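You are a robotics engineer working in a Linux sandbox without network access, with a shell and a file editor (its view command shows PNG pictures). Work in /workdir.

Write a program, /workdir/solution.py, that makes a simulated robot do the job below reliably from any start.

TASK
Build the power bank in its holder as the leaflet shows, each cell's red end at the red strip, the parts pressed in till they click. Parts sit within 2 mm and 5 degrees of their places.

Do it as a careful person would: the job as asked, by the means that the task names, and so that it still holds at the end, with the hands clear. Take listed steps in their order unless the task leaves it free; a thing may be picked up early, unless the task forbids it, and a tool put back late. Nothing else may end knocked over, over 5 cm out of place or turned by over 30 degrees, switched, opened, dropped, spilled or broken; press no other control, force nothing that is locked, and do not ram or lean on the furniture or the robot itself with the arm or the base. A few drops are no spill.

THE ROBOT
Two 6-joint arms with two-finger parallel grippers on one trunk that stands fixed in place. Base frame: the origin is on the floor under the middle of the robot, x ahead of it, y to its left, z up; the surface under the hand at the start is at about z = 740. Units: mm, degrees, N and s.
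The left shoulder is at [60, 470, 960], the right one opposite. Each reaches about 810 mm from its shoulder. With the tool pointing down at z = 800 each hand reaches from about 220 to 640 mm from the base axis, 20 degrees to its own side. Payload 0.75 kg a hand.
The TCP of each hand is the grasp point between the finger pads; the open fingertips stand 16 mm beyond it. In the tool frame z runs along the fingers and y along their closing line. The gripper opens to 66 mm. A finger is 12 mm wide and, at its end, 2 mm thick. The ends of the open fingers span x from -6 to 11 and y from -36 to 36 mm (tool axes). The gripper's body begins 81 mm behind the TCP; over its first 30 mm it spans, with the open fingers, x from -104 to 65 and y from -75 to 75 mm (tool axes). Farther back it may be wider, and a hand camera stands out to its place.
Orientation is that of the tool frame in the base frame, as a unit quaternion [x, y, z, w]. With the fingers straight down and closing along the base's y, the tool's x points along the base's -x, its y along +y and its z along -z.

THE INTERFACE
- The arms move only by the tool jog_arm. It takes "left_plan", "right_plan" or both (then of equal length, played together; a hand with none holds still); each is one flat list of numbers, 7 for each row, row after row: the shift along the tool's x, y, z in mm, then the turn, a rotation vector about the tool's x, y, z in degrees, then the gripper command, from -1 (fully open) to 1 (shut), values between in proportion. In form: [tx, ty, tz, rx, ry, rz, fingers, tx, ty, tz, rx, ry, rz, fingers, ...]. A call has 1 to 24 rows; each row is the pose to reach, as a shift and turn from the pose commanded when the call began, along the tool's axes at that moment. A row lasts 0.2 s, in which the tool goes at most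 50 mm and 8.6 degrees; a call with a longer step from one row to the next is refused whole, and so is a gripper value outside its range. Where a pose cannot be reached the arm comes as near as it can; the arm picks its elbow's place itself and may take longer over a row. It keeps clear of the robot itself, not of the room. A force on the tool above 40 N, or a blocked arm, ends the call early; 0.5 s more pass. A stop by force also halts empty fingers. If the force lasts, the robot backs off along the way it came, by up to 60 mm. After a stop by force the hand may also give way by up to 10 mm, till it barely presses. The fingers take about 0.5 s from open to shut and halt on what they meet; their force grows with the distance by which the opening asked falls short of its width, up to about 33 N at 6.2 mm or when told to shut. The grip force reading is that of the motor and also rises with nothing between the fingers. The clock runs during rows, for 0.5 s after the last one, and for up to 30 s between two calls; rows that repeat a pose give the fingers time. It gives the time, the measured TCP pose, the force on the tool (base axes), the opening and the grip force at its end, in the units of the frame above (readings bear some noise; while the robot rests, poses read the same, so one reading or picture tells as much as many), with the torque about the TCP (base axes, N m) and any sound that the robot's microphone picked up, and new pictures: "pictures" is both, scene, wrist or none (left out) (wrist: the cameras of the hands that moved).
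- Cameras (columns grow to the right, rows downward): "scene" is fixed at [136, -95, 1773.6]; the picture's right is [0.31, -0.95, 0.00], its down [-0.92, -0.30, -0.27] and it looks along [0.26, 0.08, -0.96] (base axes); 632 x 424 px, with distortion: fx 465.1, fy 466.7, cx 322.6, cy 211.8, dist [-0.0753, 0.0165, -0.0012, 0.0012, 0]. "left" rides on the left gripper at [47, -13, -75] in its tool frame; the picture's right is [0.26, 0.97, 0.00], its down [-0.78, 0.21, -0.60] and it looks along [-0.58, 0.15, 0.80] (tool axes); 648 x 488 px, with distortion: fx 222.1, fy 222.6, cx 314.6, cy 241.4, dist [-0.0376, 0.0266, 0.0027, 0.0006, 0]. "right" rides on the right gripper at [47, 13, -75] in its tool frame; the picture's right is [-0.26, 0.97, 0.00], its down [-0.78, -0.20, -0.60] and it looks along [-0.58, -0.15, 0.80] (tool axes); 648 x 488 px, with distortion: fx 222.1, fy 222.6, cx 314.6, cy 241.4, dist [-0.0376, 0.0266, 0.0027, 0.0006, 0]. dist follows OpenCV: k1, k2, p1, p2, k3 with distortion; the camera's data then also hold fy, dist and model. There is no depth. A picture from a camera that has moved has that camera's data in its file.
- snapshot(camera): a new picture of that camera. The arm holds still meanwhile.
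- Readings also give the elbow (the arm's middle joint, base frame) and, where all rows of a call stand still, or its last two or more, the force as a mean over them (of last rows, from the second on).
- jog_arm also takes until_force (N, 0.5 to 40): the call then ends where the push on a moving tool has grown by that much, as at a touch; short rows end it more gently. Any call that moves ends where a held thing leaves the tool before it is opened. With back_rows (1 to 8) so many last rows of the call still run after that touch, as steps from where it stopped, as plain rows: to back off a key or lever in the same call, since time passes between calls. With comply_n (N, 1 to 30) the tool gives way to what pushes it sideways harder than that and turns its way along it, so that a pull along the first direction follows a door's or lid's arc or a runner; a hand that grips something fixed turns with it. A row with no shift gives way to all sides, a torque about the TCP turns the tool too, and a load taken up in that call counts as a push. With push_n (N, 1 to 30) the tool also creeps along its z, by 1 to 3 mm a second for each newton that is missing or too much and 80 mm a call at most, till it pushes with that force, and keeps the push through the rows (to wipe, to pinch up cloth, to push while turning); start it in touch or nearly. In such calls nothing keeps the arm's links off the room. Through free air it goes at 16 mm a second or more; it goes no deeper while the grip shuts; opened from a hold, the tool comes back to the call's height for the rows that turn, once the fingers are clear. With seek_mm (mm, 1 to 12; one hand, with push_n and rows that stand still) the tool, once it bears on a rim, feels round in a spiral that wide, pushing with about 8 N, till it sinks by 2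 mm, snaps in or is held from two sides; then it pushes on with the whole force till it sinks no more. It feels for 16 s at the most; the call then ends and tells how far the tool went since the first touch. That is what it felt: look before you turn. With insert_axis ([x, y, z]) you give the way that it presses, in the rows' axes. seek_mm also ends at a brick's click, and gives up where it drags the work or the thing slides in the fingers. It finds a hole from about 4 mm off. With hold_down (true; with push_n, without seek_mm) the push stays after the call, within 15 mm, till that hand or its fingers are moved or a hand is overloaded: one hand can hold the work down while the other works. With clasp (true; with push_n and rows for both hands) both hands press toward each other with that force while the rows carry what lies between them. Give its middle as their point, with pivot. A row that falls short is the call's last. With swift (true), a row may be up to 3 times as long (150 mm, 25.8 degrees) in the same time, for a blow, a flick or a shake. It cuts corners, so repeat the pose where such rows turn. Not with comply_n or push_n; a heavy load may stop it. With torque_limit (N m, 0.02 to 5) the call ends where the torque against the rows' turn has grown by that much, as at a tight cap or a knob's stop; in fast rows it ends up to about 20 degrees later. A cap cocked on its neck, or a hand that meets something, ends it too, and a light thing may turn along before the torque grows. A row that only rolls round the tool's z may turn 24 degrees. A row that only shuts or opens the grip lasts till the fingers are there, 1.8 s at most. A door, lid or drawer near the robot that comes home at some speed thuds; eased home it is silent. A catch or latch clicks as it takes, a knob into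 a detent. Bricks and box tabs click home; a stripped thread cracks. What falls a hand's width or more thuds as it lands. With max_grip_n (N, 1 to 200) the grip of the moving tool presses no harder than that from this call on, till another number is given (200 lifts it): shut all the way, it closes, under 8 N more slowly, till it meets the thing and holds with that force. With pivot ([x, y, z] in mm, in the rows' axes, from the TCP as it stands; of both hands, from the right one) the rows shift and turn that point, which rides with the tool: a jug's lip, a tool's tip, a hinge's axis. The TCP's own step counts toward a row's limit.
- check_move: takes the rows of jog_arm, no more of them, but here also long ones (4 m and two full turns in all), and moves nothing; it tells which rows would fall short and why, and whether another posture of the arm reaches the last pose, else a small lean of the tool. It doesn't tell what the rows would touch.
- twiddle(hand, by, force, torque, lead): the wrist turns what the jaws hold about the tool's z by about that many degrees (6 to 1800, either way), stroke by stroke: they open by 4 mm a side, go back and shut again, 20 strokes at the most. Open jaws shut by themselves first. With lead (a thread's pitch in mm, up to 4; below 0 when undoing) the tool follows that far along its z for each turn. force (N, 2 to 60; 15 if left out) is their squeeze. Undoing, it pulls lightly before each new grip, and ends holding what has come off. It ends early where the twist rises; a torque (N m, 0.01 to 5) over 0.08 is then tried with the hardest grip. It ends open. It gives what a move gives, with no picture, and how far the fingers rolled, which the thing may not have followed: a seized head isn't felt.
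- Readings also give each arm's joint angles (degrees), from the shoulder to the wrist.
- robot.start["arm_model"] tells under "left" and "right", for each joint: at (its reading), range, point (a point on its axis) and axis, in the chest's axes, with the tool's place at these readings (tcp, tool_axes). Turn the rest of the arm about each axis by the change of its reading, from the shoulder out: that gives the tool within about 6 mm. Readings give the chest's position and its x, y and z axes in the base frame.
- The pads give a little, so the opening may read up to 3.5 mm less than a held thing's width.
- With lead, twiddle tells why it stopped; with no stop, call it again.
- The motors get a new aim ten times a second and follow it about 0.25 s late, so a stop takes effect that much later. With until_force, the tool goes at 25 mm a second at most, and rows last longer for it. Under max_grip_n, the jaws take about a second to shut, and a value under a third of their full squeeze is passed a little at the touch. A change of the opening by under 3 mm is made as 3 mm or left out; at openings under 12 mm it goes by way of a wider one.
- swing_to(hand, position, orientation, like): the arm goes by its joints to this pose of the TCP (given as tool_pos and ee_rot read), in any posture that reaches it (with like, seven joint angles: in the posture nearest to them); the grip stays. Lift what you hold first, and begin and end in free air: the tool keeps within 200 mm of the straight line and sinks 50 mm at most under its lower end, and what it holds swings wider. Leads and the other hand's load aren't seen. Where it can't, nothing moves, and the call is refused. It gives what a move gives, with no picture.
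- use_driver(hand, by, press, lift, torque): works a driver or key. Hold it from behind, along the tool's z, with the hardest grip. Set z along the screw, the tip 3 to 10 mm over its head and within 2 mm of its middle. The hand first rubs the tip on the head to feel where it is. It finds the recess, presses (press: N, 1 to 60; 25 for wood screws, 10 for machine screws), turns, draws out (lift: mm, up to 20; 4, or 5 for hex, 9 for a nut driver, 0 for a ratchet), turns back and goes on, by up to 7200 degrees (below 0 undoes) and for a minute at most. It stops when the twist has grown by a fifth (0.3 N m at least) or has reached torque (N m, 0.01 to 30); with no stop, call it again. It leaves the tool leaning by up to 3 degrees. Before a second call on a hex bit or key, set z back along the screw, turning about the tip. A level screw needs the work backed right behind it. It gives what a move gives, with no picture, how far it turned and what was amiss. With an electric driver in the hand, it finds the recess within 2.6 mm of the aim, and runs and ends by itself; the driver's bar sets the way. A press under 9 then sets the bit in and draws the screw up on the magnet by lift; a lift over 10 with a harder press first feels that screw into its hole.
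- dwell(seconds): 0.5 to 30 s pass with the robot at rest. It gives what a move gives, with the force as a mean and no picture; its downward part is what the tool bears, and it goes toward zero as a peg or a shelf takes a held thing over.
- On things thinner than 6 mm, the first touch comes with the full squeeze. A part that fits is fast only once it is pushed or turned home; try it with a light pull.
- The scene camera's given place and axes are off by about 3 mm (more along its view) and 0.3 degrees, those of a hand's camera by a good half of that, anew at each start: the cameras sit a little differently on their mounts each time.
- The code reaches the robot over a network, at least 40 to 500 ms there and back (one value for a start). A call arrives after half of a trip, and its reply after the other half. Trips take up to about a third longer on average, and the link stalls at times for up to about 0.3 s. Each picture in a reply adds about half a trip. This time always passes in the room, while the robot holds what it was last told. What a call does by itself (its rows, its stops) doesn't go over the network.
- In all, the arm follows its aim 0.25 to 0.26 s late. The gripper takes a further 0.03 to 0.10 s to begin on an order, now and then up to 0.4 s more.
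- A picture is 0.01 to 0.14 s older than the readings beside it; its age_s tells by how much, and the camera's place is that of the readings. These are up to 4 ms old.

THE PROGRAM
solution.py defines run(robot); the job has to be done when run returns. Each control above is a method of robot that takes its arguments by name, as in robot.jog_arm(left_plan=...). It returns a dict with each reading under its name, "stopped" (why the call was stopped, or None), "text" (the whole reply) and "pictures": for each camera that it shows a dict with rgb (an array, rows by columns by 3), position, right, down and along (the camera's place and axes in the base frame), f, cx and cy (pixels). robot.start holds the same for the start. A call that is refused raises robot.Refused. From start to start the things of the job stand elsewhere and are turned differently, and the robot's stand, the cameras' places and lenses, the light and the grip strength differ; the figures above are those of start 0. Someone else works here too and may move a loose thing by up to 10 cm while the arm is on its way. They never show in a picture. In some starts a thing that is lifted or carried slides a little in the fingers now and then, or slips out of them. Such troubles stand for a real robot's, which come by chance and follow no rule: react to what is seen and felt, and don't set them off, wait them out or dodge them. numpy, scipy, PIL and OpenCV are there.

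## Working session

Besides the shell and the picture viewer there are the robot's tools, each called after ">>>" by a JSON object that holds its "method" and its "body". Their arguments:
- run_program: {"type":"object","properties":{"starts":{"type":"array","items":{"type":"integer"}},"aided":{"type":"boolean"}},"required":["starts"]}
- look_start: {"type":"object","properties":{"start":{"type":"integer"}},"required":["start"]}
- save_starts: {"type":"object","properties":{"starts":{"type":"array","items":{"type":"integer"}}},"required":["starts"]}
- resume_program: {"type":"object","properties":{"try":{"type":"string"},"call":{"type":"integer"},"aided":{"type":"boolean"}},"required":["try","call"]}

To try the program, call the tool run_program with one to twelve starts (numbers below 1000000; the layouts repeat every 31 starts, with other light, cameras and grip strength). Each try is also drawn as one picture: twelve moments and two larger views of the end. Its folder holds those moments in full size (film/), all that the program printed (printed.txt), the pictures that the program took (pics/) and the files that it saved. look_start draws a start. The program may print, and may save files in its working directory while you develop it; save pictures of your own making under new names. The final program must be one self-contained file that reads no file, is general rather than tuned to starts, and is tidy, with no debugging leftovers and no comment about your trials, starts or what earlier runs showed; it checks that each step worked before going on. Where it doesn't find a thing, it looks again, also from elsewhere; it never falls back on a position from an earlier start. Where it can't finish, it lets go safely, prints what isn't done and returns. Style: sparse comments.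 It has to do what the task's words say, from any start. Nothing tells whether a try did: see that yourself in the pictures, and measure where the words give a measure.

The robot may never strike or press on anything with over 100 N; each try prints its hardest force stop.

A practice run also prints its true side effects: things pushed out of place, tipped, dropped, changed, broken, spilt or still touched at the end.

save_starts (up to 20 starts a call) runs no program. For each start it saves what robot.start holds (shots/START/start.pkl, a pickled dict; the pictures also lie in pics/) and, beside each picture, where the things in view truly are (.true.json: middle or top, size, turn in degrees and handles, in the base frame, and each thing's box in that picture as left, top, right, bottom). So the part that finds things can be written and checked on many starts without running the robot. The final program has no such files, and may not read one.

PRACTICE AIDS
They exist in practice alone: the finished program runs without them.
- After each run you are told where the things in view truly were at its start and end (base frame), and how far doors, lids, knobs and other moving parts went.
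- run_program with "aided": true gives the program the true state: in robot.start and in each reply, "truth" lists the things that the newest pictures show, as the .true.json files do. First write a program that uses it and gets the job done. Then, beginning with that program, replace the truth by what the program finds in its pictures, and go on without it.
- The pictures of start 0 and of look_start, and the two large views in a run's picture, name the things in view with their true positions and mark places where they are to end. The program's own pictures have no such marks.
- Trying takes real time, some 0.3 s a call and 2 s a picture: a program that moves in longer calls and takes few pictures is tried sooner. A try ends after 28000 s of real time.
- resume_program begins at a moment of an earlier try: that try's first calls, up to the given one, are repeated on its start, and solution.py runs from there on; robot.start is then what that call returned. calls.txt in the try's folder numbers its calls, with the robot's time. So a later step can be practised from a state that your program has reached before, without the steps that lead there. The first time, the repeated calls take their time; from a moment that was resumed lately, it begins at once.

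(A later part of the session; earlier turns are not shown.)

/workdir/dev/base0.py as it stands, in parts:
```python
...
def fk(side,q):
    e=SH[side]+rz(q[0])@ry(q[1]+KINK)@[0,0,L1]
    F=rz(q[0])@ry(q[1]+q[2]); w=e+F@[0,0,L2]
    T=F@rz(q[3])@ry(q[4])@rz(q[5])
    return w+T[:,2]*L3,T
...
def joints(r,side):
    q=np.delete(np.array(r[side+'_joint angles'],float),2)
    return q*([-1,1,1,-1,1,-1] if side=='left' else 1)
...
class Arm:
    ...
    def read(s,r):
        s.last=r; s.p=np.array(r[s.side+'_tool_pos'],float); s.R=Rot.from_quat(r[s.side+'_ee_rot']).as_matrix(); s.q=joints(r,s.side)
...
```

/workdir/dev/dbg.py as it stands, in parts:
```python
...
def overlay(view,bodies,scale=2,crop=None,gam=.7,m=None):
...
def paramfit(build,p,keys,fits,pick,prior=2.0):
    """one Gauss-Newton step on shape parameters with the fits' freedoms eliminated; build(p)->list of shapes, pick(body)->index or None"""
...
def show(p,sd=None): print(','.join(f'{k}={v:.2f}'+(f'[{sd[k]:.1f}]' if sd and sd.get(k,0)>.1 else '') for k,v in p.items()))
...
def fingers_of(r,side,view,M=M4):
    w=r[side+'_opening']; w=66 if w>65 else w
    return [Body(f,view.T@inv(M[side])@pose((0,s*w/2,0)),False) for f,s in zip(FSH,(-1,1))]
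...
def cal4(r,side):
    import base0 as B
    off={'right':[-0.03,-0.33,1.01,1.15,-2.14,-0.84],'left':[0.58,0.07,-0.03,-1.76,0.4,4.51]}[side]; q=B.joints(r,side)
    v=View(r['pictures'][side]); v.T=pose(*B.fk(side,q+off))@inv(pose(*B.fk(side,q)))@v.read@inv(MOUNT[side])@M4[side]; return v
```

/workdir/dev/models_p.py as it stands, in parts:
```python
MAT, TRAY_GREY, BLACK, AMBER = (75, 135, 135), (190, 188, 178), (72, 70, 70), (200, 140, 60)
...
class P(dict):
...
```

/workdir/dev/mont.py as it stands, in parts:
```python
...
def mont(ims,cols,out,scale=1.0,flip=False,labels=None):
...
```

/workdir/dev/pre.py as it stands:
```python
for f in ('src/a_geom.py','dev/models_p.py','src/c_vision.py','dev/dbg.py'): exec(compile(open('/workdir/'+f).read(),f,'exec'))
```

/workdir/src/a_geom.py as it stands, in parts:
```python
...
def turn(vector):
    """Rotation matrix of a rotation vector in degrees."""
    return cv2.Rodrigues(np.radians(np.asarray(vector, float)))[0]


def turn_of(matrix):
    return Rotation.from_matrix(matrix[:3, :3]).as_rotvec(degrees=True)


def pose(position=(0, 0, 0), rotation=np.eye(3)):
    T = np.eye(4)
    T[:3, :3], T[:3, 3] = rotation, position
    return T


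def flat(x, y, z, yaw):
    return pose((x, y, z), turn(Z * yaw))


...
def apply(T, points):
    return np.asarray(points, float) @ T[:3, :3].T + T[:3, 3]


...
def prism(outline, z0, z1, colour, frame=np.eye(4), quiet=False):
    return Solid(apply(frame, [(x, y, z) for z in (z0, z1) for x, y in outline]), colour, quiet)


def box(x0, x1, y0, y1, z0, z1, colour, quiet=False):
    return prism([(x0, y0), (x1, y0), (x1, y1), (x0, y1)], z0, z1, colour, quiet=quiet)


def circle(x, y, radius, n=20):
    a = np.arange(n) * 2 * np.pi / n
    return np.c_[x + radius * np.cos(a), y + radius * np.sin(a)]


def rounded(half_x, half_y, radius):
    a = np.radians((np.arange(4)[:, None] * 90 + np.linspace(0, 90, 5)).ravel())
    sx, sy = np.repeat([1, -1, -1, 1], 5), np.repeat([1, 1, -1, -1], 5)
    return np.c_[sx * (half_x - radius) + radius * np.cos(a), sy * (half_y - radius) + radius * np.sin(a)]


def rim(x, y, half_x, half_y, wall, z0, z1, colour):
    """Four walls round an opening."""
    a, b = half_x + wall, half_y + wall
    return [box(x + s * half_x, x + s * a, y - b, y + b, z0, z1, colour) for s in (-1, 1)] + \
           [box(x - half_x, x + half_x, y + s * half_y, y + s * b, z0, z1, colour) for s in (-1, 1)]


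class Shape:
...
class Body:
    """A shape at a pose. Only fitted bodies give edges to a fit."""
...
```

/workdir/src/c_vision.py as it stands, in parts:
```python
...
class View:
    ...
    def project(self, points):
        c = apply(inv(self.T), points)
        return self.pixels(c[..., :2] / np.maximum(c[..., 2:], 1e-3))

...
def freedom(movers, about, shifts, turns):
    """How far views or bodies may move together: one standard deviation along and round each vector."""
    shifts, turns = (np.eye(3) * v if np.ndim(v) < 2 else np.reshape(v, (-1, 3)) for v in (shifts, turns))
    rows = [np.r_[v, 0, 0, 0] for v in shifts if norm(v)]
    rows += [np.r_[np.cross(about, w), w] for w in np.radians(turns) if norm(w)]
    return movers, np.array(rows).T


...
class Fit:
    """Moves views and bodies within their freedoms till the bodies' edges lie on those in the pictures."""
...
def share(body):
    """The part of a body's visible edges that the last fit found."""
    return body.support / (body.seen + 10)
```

View /workdir/v/a.png

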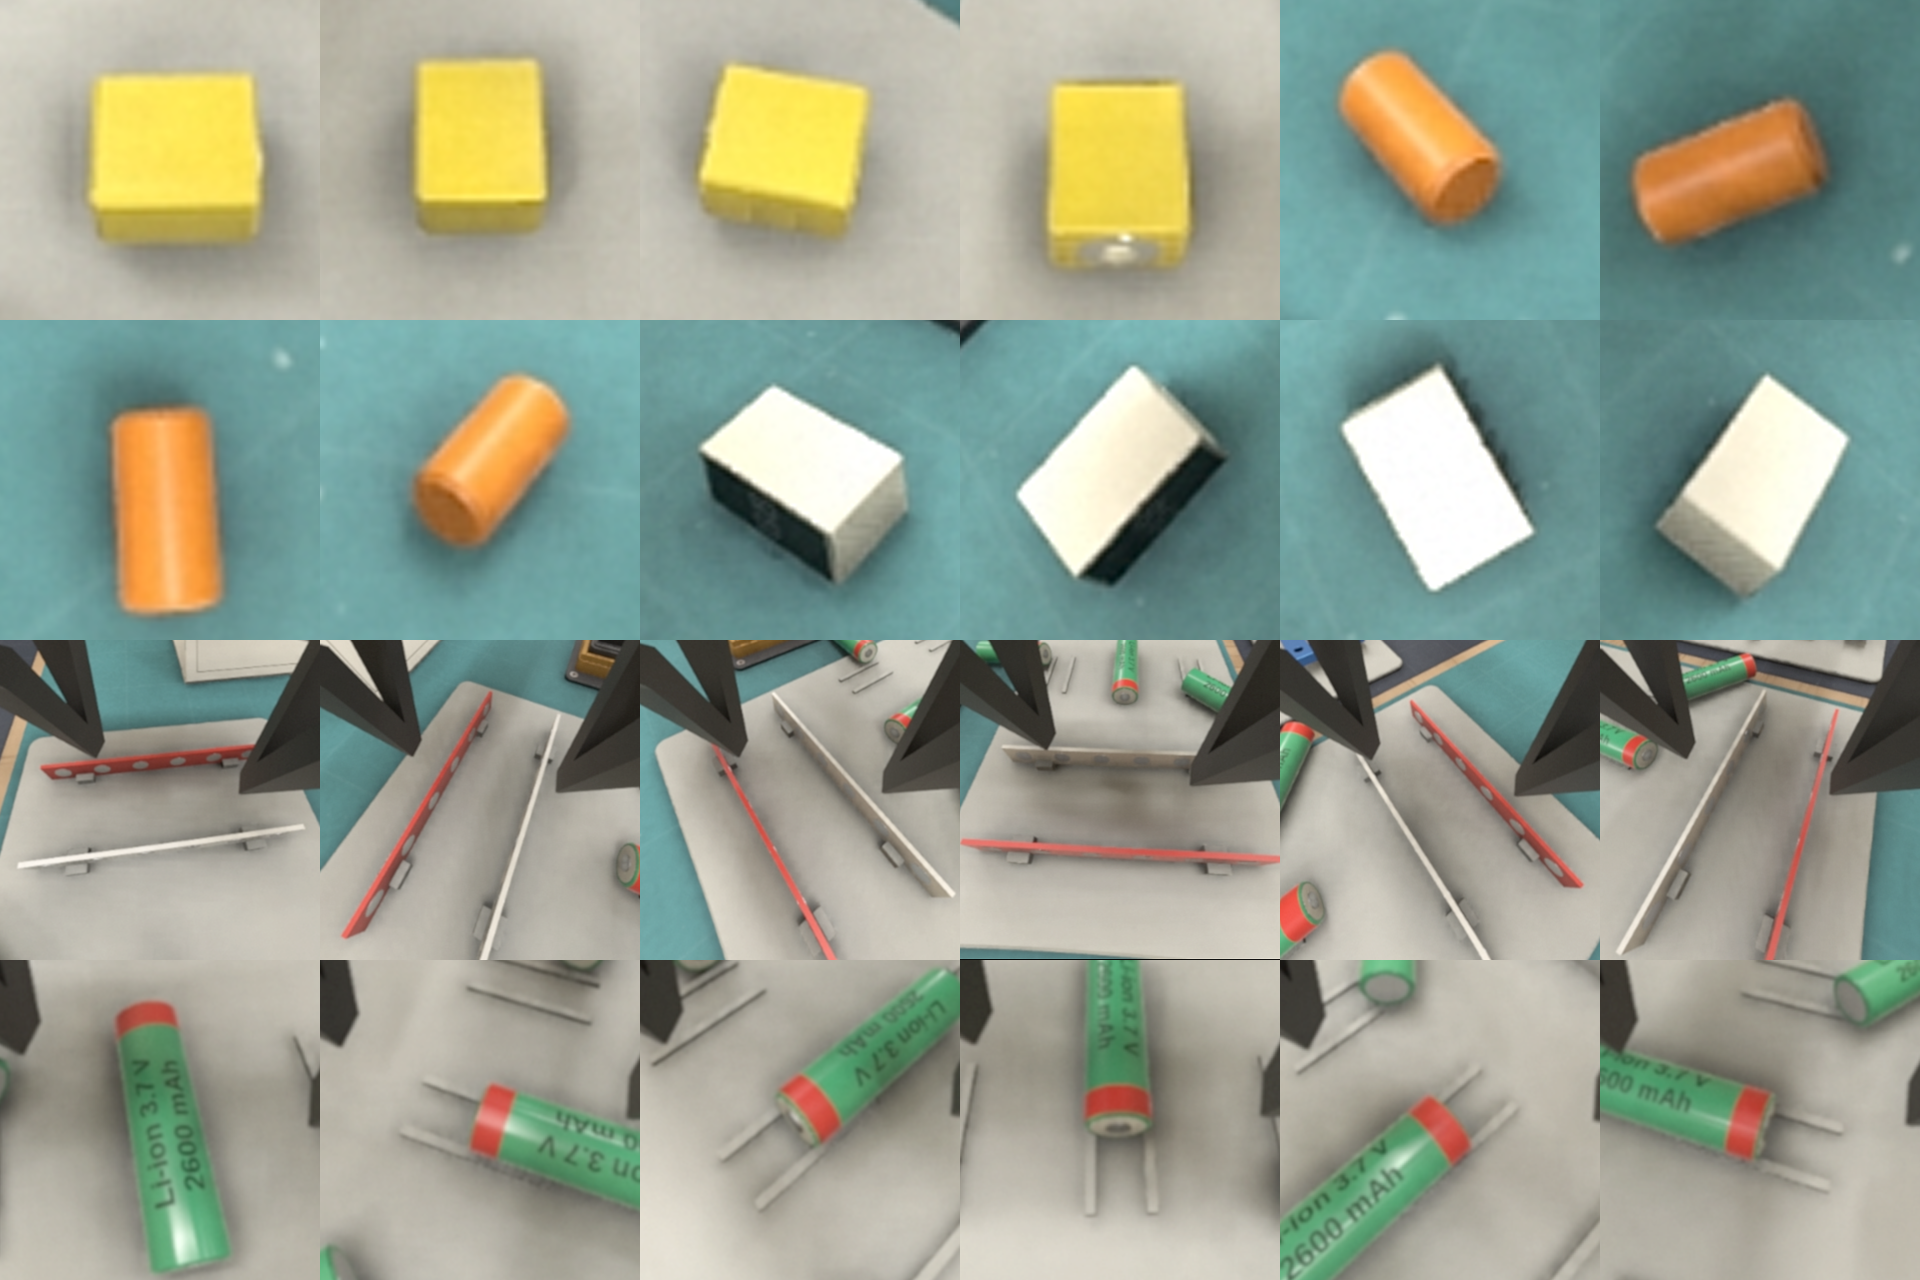

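View /workdir/v/b.png

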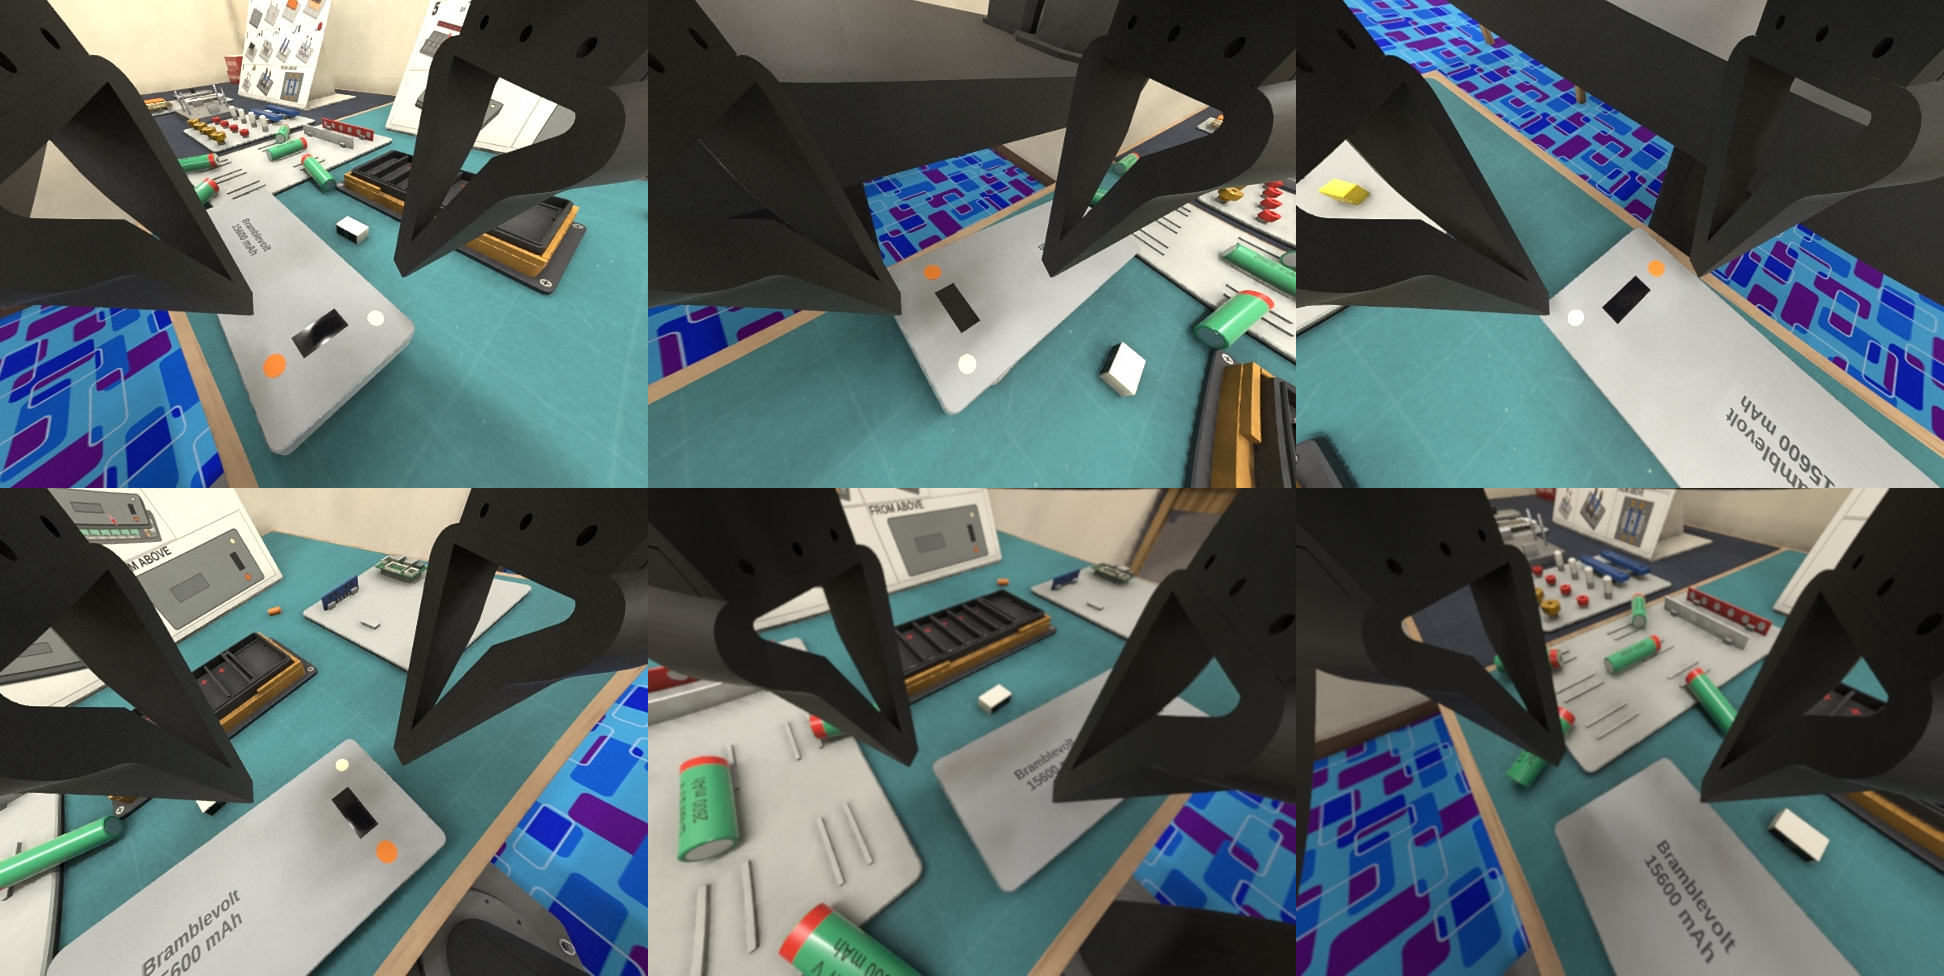

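```bash
cd /workdir; cat >> dev/models_p.py <<'E'
PCB,CREAM,STEEL,BLUE,RED,MINT,YELLOW,ORANGE,GREY,INK=(55,125,70),(235,228,205),(190,188,190),(70,90,160),(215,70,60),(80,165,110),(235,205,65),(225,130,55),(170,170,172),(30,32,32)
CP=P(hx=33,hy=15,t=2,uz=8,u0=5.5,u1=17.5,v0=-15,v1=-1,rz=5,w=1.4,tx=26,ty=-7,ta=5.3,tb=6.3,gx=0,gy=7.5,ga=13.3,gb=5.8,bx=-26,by=8,ba=4.8,bb=4.8,kx=-25,ky=-8,kh=3.5,kz=4.5)
def charger(p):
    s=[box(-p.hx,p.hx,-p.hy,p.hy,0,p.t,PCB),box(p.kx-p.kh,p.kx+p.kh,p.ky-p.kh,p.ky+p.kh,p.t,p.kz,(105,100,102))]
    s+=[box(a*p.u0,a*p.u1,p.v0,p.v1,p.t,p.uz,STEEL) for a in (-1,1)]
    for x,y,a,b in ((p.tx,p.ty,p.ta,p.tb),(p.gx,p.gy,p.ga,p.gb),(p.bx,p.by,p.ba,p.bb)): s+=rim(x,y,a,b,p.w,p.t,p.rz,CREAM)
    return Shape(s)
GP=P(hx=30,hy=1.5,h=17,c0=10,c1=20,cw=2.5,z0=10,z1=14.5,g=6.5,gw=1.2,g0=1,g1=4)
def guard(p):
    s=[box(-p.hx,p.hx,-p.hy,p.hy,0,p.h,BLUE)]
    s+=[box(a*c-p.cw,a*c+p.cw,-p.hy-.1,p.hy+.1,p.z0,p.z1,(55,55,58)) for a in (-1,1) for c in (p.c0,p.c1)]
    s+=[box(k*p.g-p.gw,k*p.g+p.gw,-p.hy-.1,p.hy+.1,p.g0,p.g1,(190,160,100)) for k in range(-2,3)]
    return Shape(s)
SIDE=pose(rotation=turn(Y*90))
SP=P(hx=1,hy=65,h=17,r=4,z=9,k=22,b=.2)
def strip(p,c=RED,d=(185,182,180)):
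    return Shape([box(-p.hx,p.hx,-p.hy,p.hy,0,p.h,c)]+[prism(circle(-p.z,(k-2.5)*p.k,p.r,12),-p.hx-p.b,p.hx+p.b,d,SIDE) for k in range(6)])
LP=P(r=9,a=-32.5,b=25,c=32,e=7,f=7,n=3,nz=32.5)
def cell(p):
    o=circle(0,0,p.r,24)
    return Shape([prism(o,p.a,p.b,MINT,SIDE),prism(o,p.b,p.c,RED,SIDE),prism(circle(0,0,p.e,16),p.a-.05,p.a,GREY,SIDE),prism(circle(0,0,p.f,16),p.c,p.c+.05,(200,195,185),SIDE)])
UP=P(hx=13,hy=5.5,h=16,k=15.7)
def gauge(p): return Shape([box(-p.hx,p.hx,-p.hy,p.hy,0,p.k,CREAM),box(-p.hx,p.hx,-p.hy,p.hy,p.k,p.h,INK)])
TP=P(hx=5,hy=6,h=14,r=4)
def torch(p): return Shape([box(-p.hx,p.hx,-p.hy,p.hy,0,p.h,YELLOW),prism(circle(0,0,p.r,12),p.h,p.h+.1,(215,210,200))])
BP=P(r=4.5,h=16,c=3.8,k=17)
def button(p): return Shape([prism(circle(0,0,p.r,20),0,p.h,ORANGE),prism(circle(0,0,p.c,20),p.h,p.k,ORANGE)])
DP=P(hx=39,hy=92,r=5,h=13,ox=-26,oy=-63,orad=5,wx=26,wy=-78,wr=3.5,kx=0,ky=-63,ka=11,kb=4.5)
def lid(p): return Shape([prism(rounded(p.hx,p.hy,p.r),0,p.h,GREY),prism(circle(p.ox,p.oy,p.orad,16),p.h,p.h+.1,ORANGE),prism(circle(p.wx,p.wy,p.wr,16),p.h,p.h+.1,(245,243,230)),box(p.kx-p.ka,p.kx+p.ka,p.ky-p.kb,p.ky+p.kb,p.h,p.h+.1,INK)])
E
cat > /tmp/p1.py <<'E'
exec(open('/workdir/dev/pre.py').read())
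import models_p if False else None
E
cat > /tmp/p1.py <<'E'
exec(open('/workdir/dev/pre.py').read())
log=pickle.load(open('runs/006_start4/log.pkl','rb'))
def job(build,p,keys,side,I,T,ground,half,sd0=(3,5)):
    global MAT; MAT=ground
    V=[cal4(log[i],side) for i in I]; T0=[v.T for v in V]; b=Body(build(p),T); F=[fingers_of(log[i],side,v) for i,v in zip(I,V)]
    for it in range(8):
        b.shape=sh=build(p)
        for v,t in zip(V,T0):
            if it==0: v.T=t
        f=Fit([(v,[b]+fb) for v,fb in zip(V,F)],[freedom([b],b.middle,sd0[0],[X*1,Y*1,Z*sd0[1]])]+[freedom([v],v.T[:3,3],.5,.1) for v in V],(24,12,5,3) if it==0 else (4,3) if it<4 else (2.5,2.5),1200)
        sd=paramfit(lambda p:[build(p)],p,keys,[f],lambda x:0 if x is b else None,.7)
    print(build.__name__,round(share(b),2),b.middle,turn_of(b.T)); show(p,sd)
    ims=[]
    for m in f.matches[:3]:
        sc=160/half; ims.append(overlay(m['view'],None,sc,(b.middle,320,320),m=m)[::-1,::-1])
    return ims
ims=[]
ims+=job(charger,CP,[k for k in CP if k not in('hx','hy')],'right',(1,2,3,4,6,7),flat(493,-219,755,-1),TRAY_GREY,70)
ims+=job(guard,GP,[k for k in GP if k not in('hx','h')],'right',(8,9,11,10,13,14),flat(516,-134,746,-88),TRAY_GREY,70)
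ims+=job(strip,SP,['hx','r','z','k','hy'],'left',(58,59,61,60,63,64),flat(578,300,746,0),TRAY_GREY,140)
ims+=job(cell,LP,['r','b','c','e','f'],'left',(66,67,68,65,70,71),flat(453,300,756,180),TRAY_GREY,80,(6,8))
ims+=job(lid,DP,[k for k in DP if k not in('hx','hy','h')],'right',(46,47,50,48),flat(312,98,760,-2),(75,135,135),160,(12,8))
mont(ims,6,'v/a.png')
E
python /tmp/p1.py
```

```text
charger 0.76 [ 493.66 -217.71  756.47] [-0.99 -0.42 -1.4 ]
hx=33.00,hy=15.00,t=3.29[0.2],uz=7.56[0.3],u0=4.74,u1=17.43,v0=-14.79,v1=-0.87,rz=4.37[0.2],w=1.30,tx=26.25,ty=-7.21,ta=5.27,tb=6.97,gx=-0.02,gy=7.61,ga=13.44,gb=5.83,bx=-25.28,by=7.05,ba=4.82,bb=4.87,kx=-25.32,ky=-8.16,kh=3.82,kz=5.29[0.3]
guard 0.69 [ 517.13 -133.08  752.72] [  0.13  -0.41 -87.5 ]
hx=30.00,hy=1.33,h=17.00,c0=8.96[0.2],c1=18.00[0.1],cw=2.56[0.1],z0=10.57[0.3],z1=16.48[0.2],g=5.98,gw=1.09[0.1],g0=1.64[0.4],g1=5.63[0.3]
strip 0.69 [578.03 298.86 753.14] [-0.34 -1.42 -0.09]
hx=1.11,hy=65.13[0.3],h=17.00,r=4.54[0.1],z=9.15[0.2],k=22.21[0.1],b=0.20
cell 0.25 [444.26 299.08 747.15] [  3.87  -1.33 179.46]
r=8.59,a=-32.50,b=25.26[0.3],c=31.15[0.4],e=6.64[0.7],f=7.03[0.7],n=3.00,nz=32.50
lid 0.74 [307.12  90.81 764.79] [ 0.3   2.72 -5.1 ]
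hx=39.00,hy=92.00,r=6.35[0.2],h=13.00,ox=-25.64,oy=-62.82[0.1],orad=4.94,wx=25.77[0.1],wy=-74.02[0.1],wr=4.13,kx=0.38[0.1],ky=-62.42,ka=12.02[0.1],kb=5.81
```

View /workdir/v/a.png

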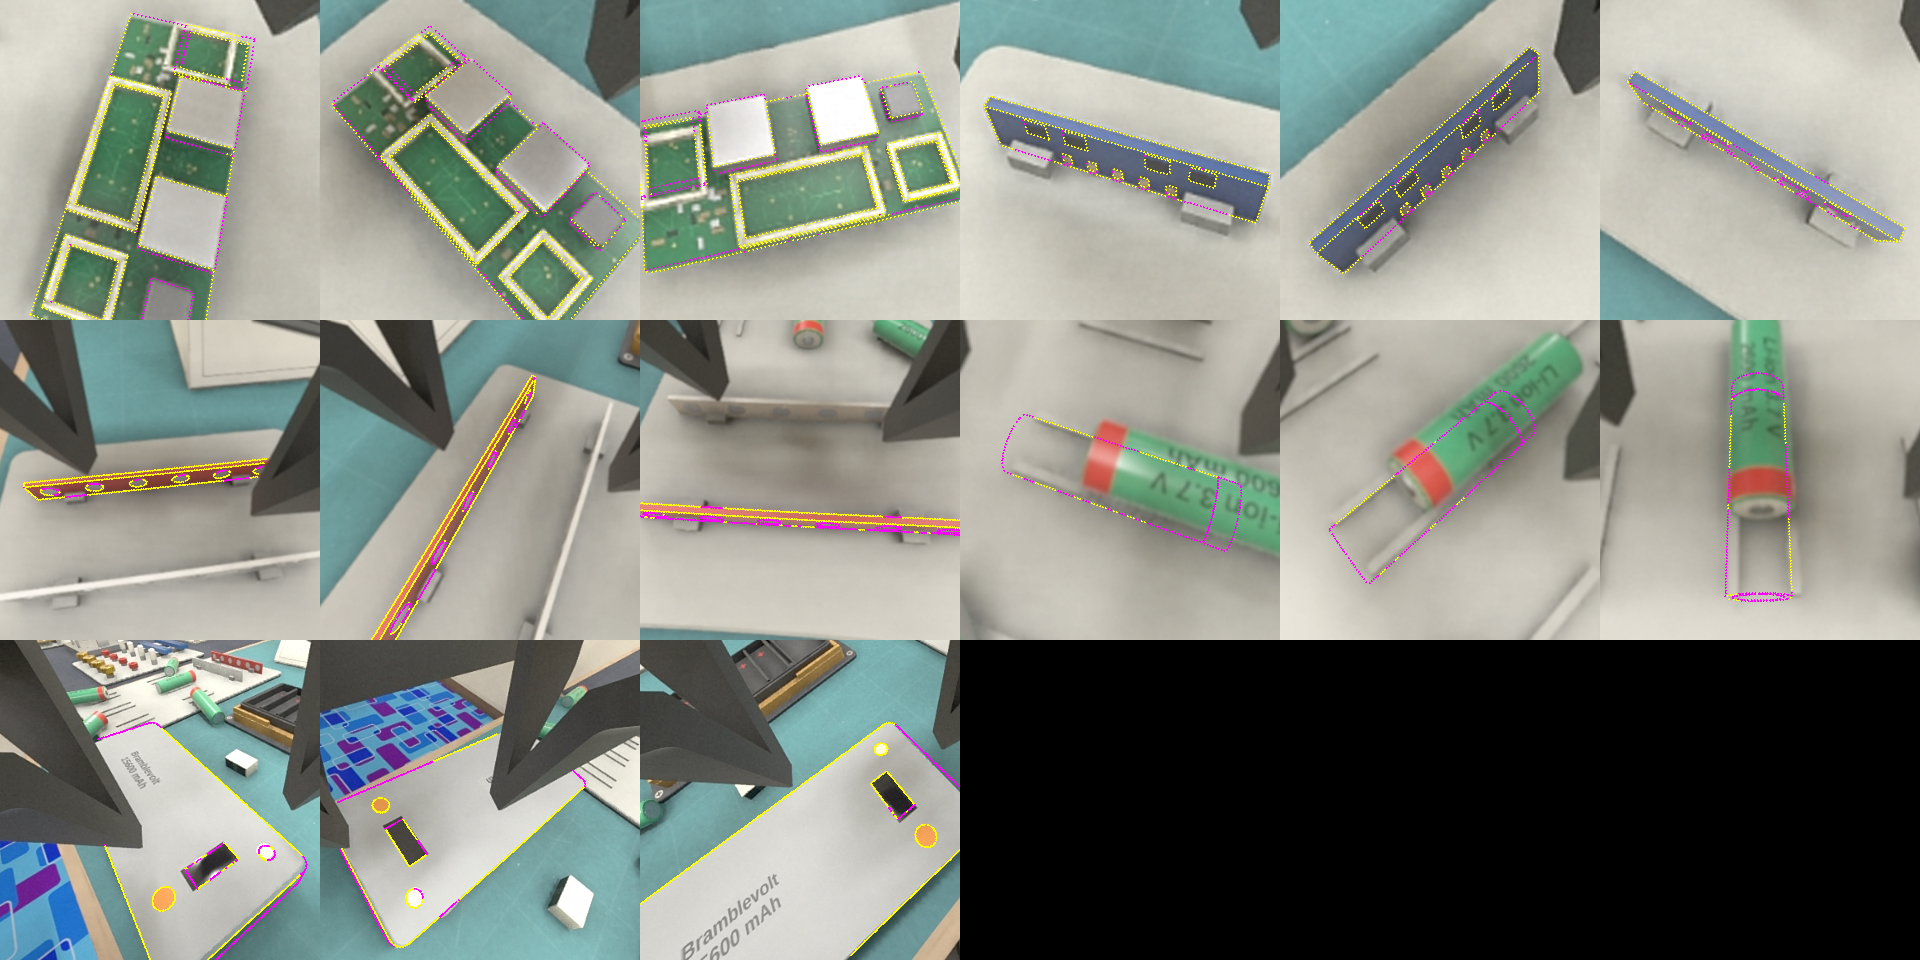

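```bash
cd /workdir; python - <<'E'
s=open('/tmp/p1.py').read().split('ims=[]\nims+=')[0]
s=s.replace("""        for v,t in zip(V,T0):
            if it==0: v.T=t""","""        if it%2==0:
            for v,t in zip(V,T0): v.T=t""").replace("(4,3) if it<4 else (2.5,2.5)","(4,3,2.5)")
s+='''ims=[]
CP.update(ty=-4,tx=25.8,ky=-7,kx=-25,by=7.5,bx=-25.5,u0=5)
ims+=job(charger,CP,[k for k in CP if k not in('hx','hy')],'right',(1,2,3,4,6,7),flat(493,-219,755,-1),TRAY_GREY,70)
ims+=job(cell,LP,['r','b','c','e','f'],'left',(66,67,68,65,70,71),flat(468,300,756,180)@flat(0,0,0,180),TRAY_GREY,80,(10,8))
ims+=job(lid,DP,[k for k in DP if k not in('hx','hy','h')],'left',(81,82,83,85),flat(307,91,760,-5),(75,135,135),160,(12,8))
DP.update(wy=-74,kb=5,ka=12)
ims+=job(lid,DP,[k for k in DP if k not in('hx','hy','h')],'right',(47,50,48),flat(307,91,760,-5),(75,135,135),160,(12,8))
mont(ims,6,'v/a.png')
'''
open('/tmp/p2.py','w').write(s)
E
python /tmp/p2.py; grep -n -i "moved\|pushed\|side eff" runs/006_start4/printed.txt | head; ls runs/006_start4
```

```text
charger 0.83 [ 493.61 -217.47  756.2 ] [-0.45  0.18 -1.32]
hx=33.00,hy=15.00,t=3.32[0.2],uz=7.76[0.3],u0=4.75,u1=17.47,v0=-14.78,v1=-0.84,rz=4.45[0.2],w=1.32,tx=26.42,ty=-4.15,ta=5.32,tb=6.42,gx=0.06,gy=7.60,ga=13.46,gb=5.82,bx=-25.22,by=7.07,ba=4.79,bb=4.85,kx=-25.30,ky=-8.13,kh=3.81,kz=5.46[0.3]
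cell 0.24 [459.5  298.52 741.29] [ 2.46  3.5  -0.87]
r=8.97,a=-32.50,b=24.04[0.4],c=32.60[0.5],e=6.41[0.7],f=7.00[0.7],n=3.00,nz=32.50
lid 0.81 [306.04  92.61 764.41] [-0.09  0.03 -5.23]
hx=39.00,hy=92.00,r=5.23[0.3],h=13.00,ox=-25.14[0.5],oy=-64.64[0.5],orad=4.64[0.4],wx=26.00[0.7],wy=-78.00[0.7],wr=3.50[0.7],kx=-0.00[0.7],ky=-62.76[0.7],ka=11.00[0.7],kb=4.74[0.7]
lid 0.87 [307.34  91.27 765.01] [-0.21 -1.35 -5.25]
hx=39.00,hy=92.00,r=5.45[0.3],h=13.00,ox=-24.99[0.1],oy=-63.92[0.1],orad=5.05,wx=26.29[0.1],wy=-74.90[0.1],wr=4.13,kx=0.23[0.1],ky=-63.47,ka=13.03,kb=5.89
calls.txt
film
film.png
log.pkl
pics
printed.txt
solution.py
```

View /workdir/v/a.png

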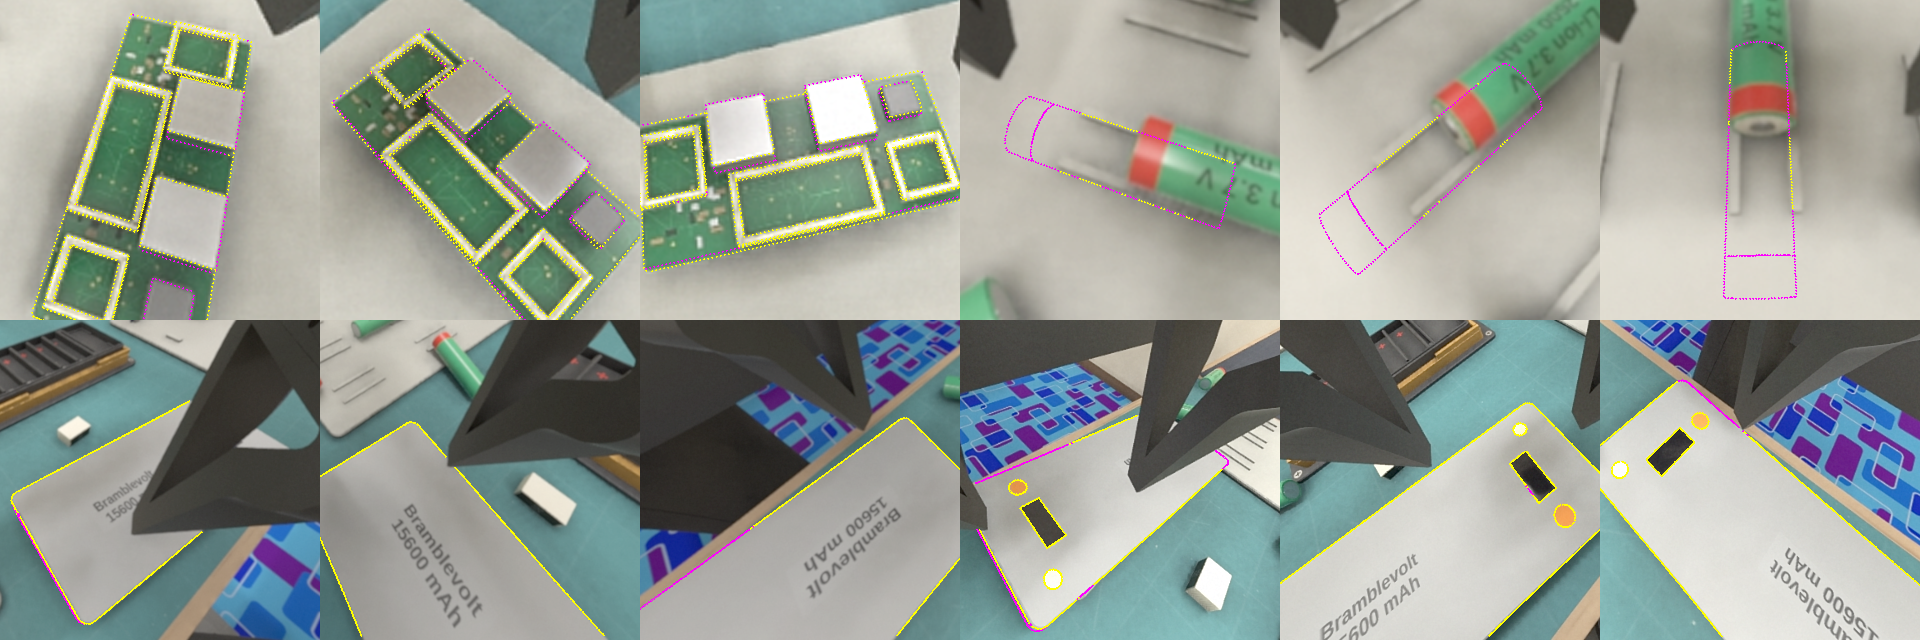

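```bash
cd /workdir; cat > /tmp/m.py <<'E'
exec(open('/workdir/dev/pre.py').read())
import base0 as B
log=pickle.load(open('runs/007_start4/log.pkl','rb')); ims=[]
off={'right':[-0.03,-0.33,1.01,1.15,-2.14,-0.84],'left':[0.58,0.07,-0.03,-1.76,0.4,4.51]}
for i in range(12,35):
    r=log[i]
    if 'right' not in r['pictures']: continue
    p=log[i-1]; rr=dict(p,pictures=r['pictures']); v=cal4(rr,'right'); T=pose(*B.fk('left',B.joints(p,'left')+off['left']))
    im=cv2.resize((255*(v.rgb/255.)**.6).astype(np.uint8),None,fx=2,fy=2,interpolation=cv2.INTER_CUBIC)
    for z in (-81,-111):
        P=v.project(apply(T,[(-104,-75,z),(65,-75,z),(65,75,z),(-104,75,z)]))*2
        cv2.polylines(im,[P.astype(np.int32)],True,(255,0,255) if z==-81 else (0,255,255),1)
    for x in (-100,-50,0,50):
        for z in (-50,-100,-150,-200):
            cv2.circle(im,tuple((v.project(apply(T,(x,0,z)))*2).astype(int)),2,(255,255,0),-1)
    c=(v.project(apply(T,(0,0,-80)))*2).astype(int); x=np.clip(c[0]-240,0,1296-480); y=np.clip(c[1]-240,0,976-480)
    ims.append(im[y:y+480,x:x+480])
mont(ims,4,'v/a.png')
E
python /tmp/m.py
```

```text
Traceback (most recent call last):
  File "/tmp/m.py", line 15, in <module>
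    cv2.circle(im,tuple((v.project(apply(T,(x,0,z)))*2).astype(int)),2,(255,255,0),-1)
    ~~~~~~~~~~^^^^^^^^^^^^^^^^^^^^^^^^^^^^^^^^^^^^^^^^^^^^^^^^^^^^^^^^^^^^^^^^^^^^^^^^
cv2.error: OpenCV(4.12.0) :-1: error: (-5:Bad argument) in function 'circle'
> Overload resolution failed:
>  - Can't parse 'center'. Sequence item with index 0 has a wrong type
>  - Can't parse 'center'. Sequence item with index 0 has a wrong type
```

View /workdir/v/a.png

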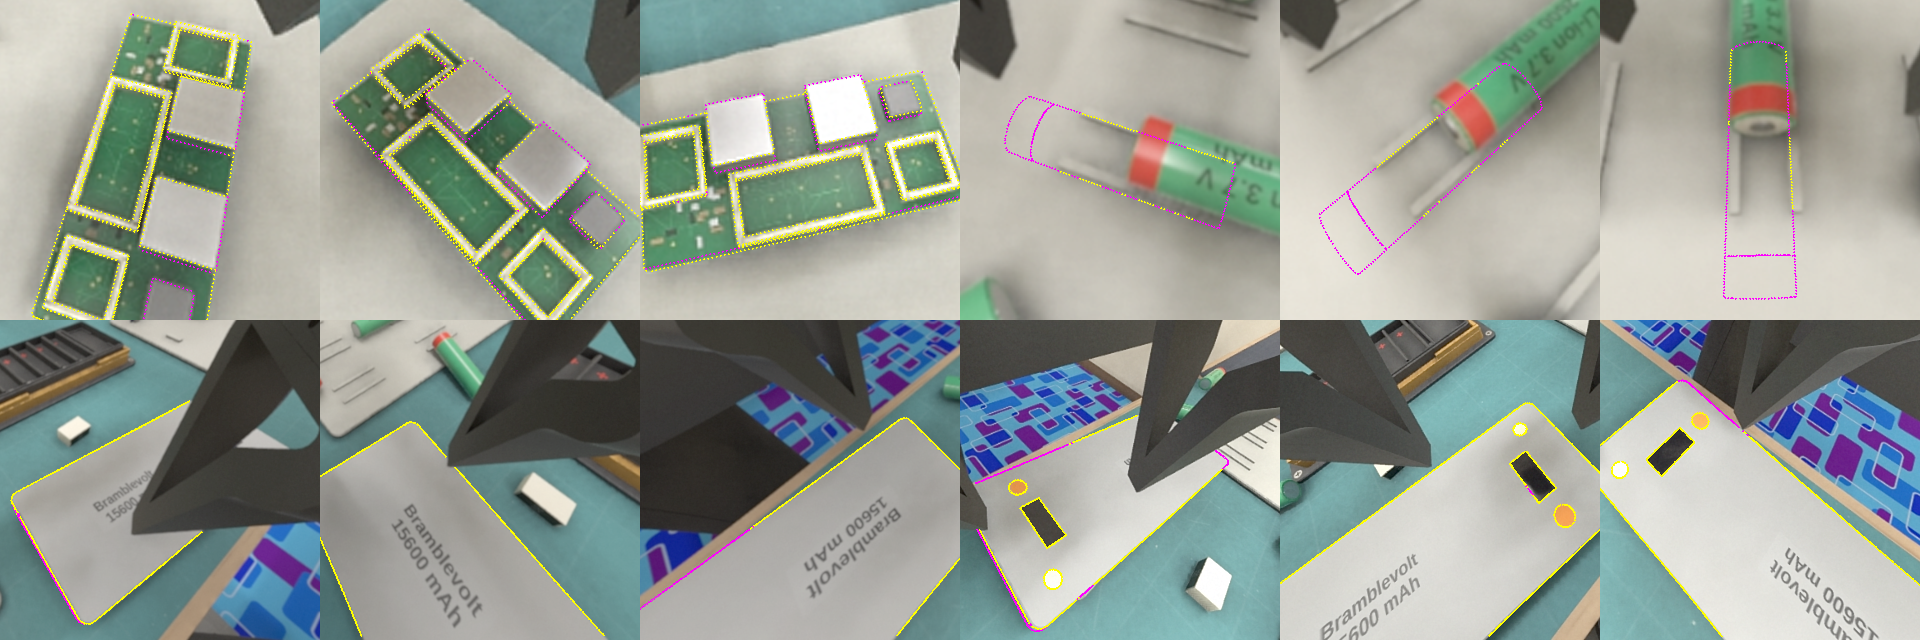

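```bash
cd /workdir; sed -i 's/cv2.circle(im,tuple((v.project(apply(T,(x,0,z)))\*2).astype(int))/cv2.circle(im,tuple(int(np.clip(a*2,-9999,9999)) for a in v.project(apply(T,(x,0,z))))/; s/P.astype(np.int32)/P.clip(-9999,9999).astype(np.int32)/; s/^mont(ims,4.*/mont(ims,4,"v\/a.png",.9)/; s/c\[0\]-240,0,1296-480/c[0]-270,0,1296-540/; s/c\[1\]-240,0,976-480/c[1]-270,0,976-540/; s/y:y+480,x:x+480/y:y+540,x:x+540/' /tmp/m.py; python /tmp/m.py
```

```text
(no output)
```

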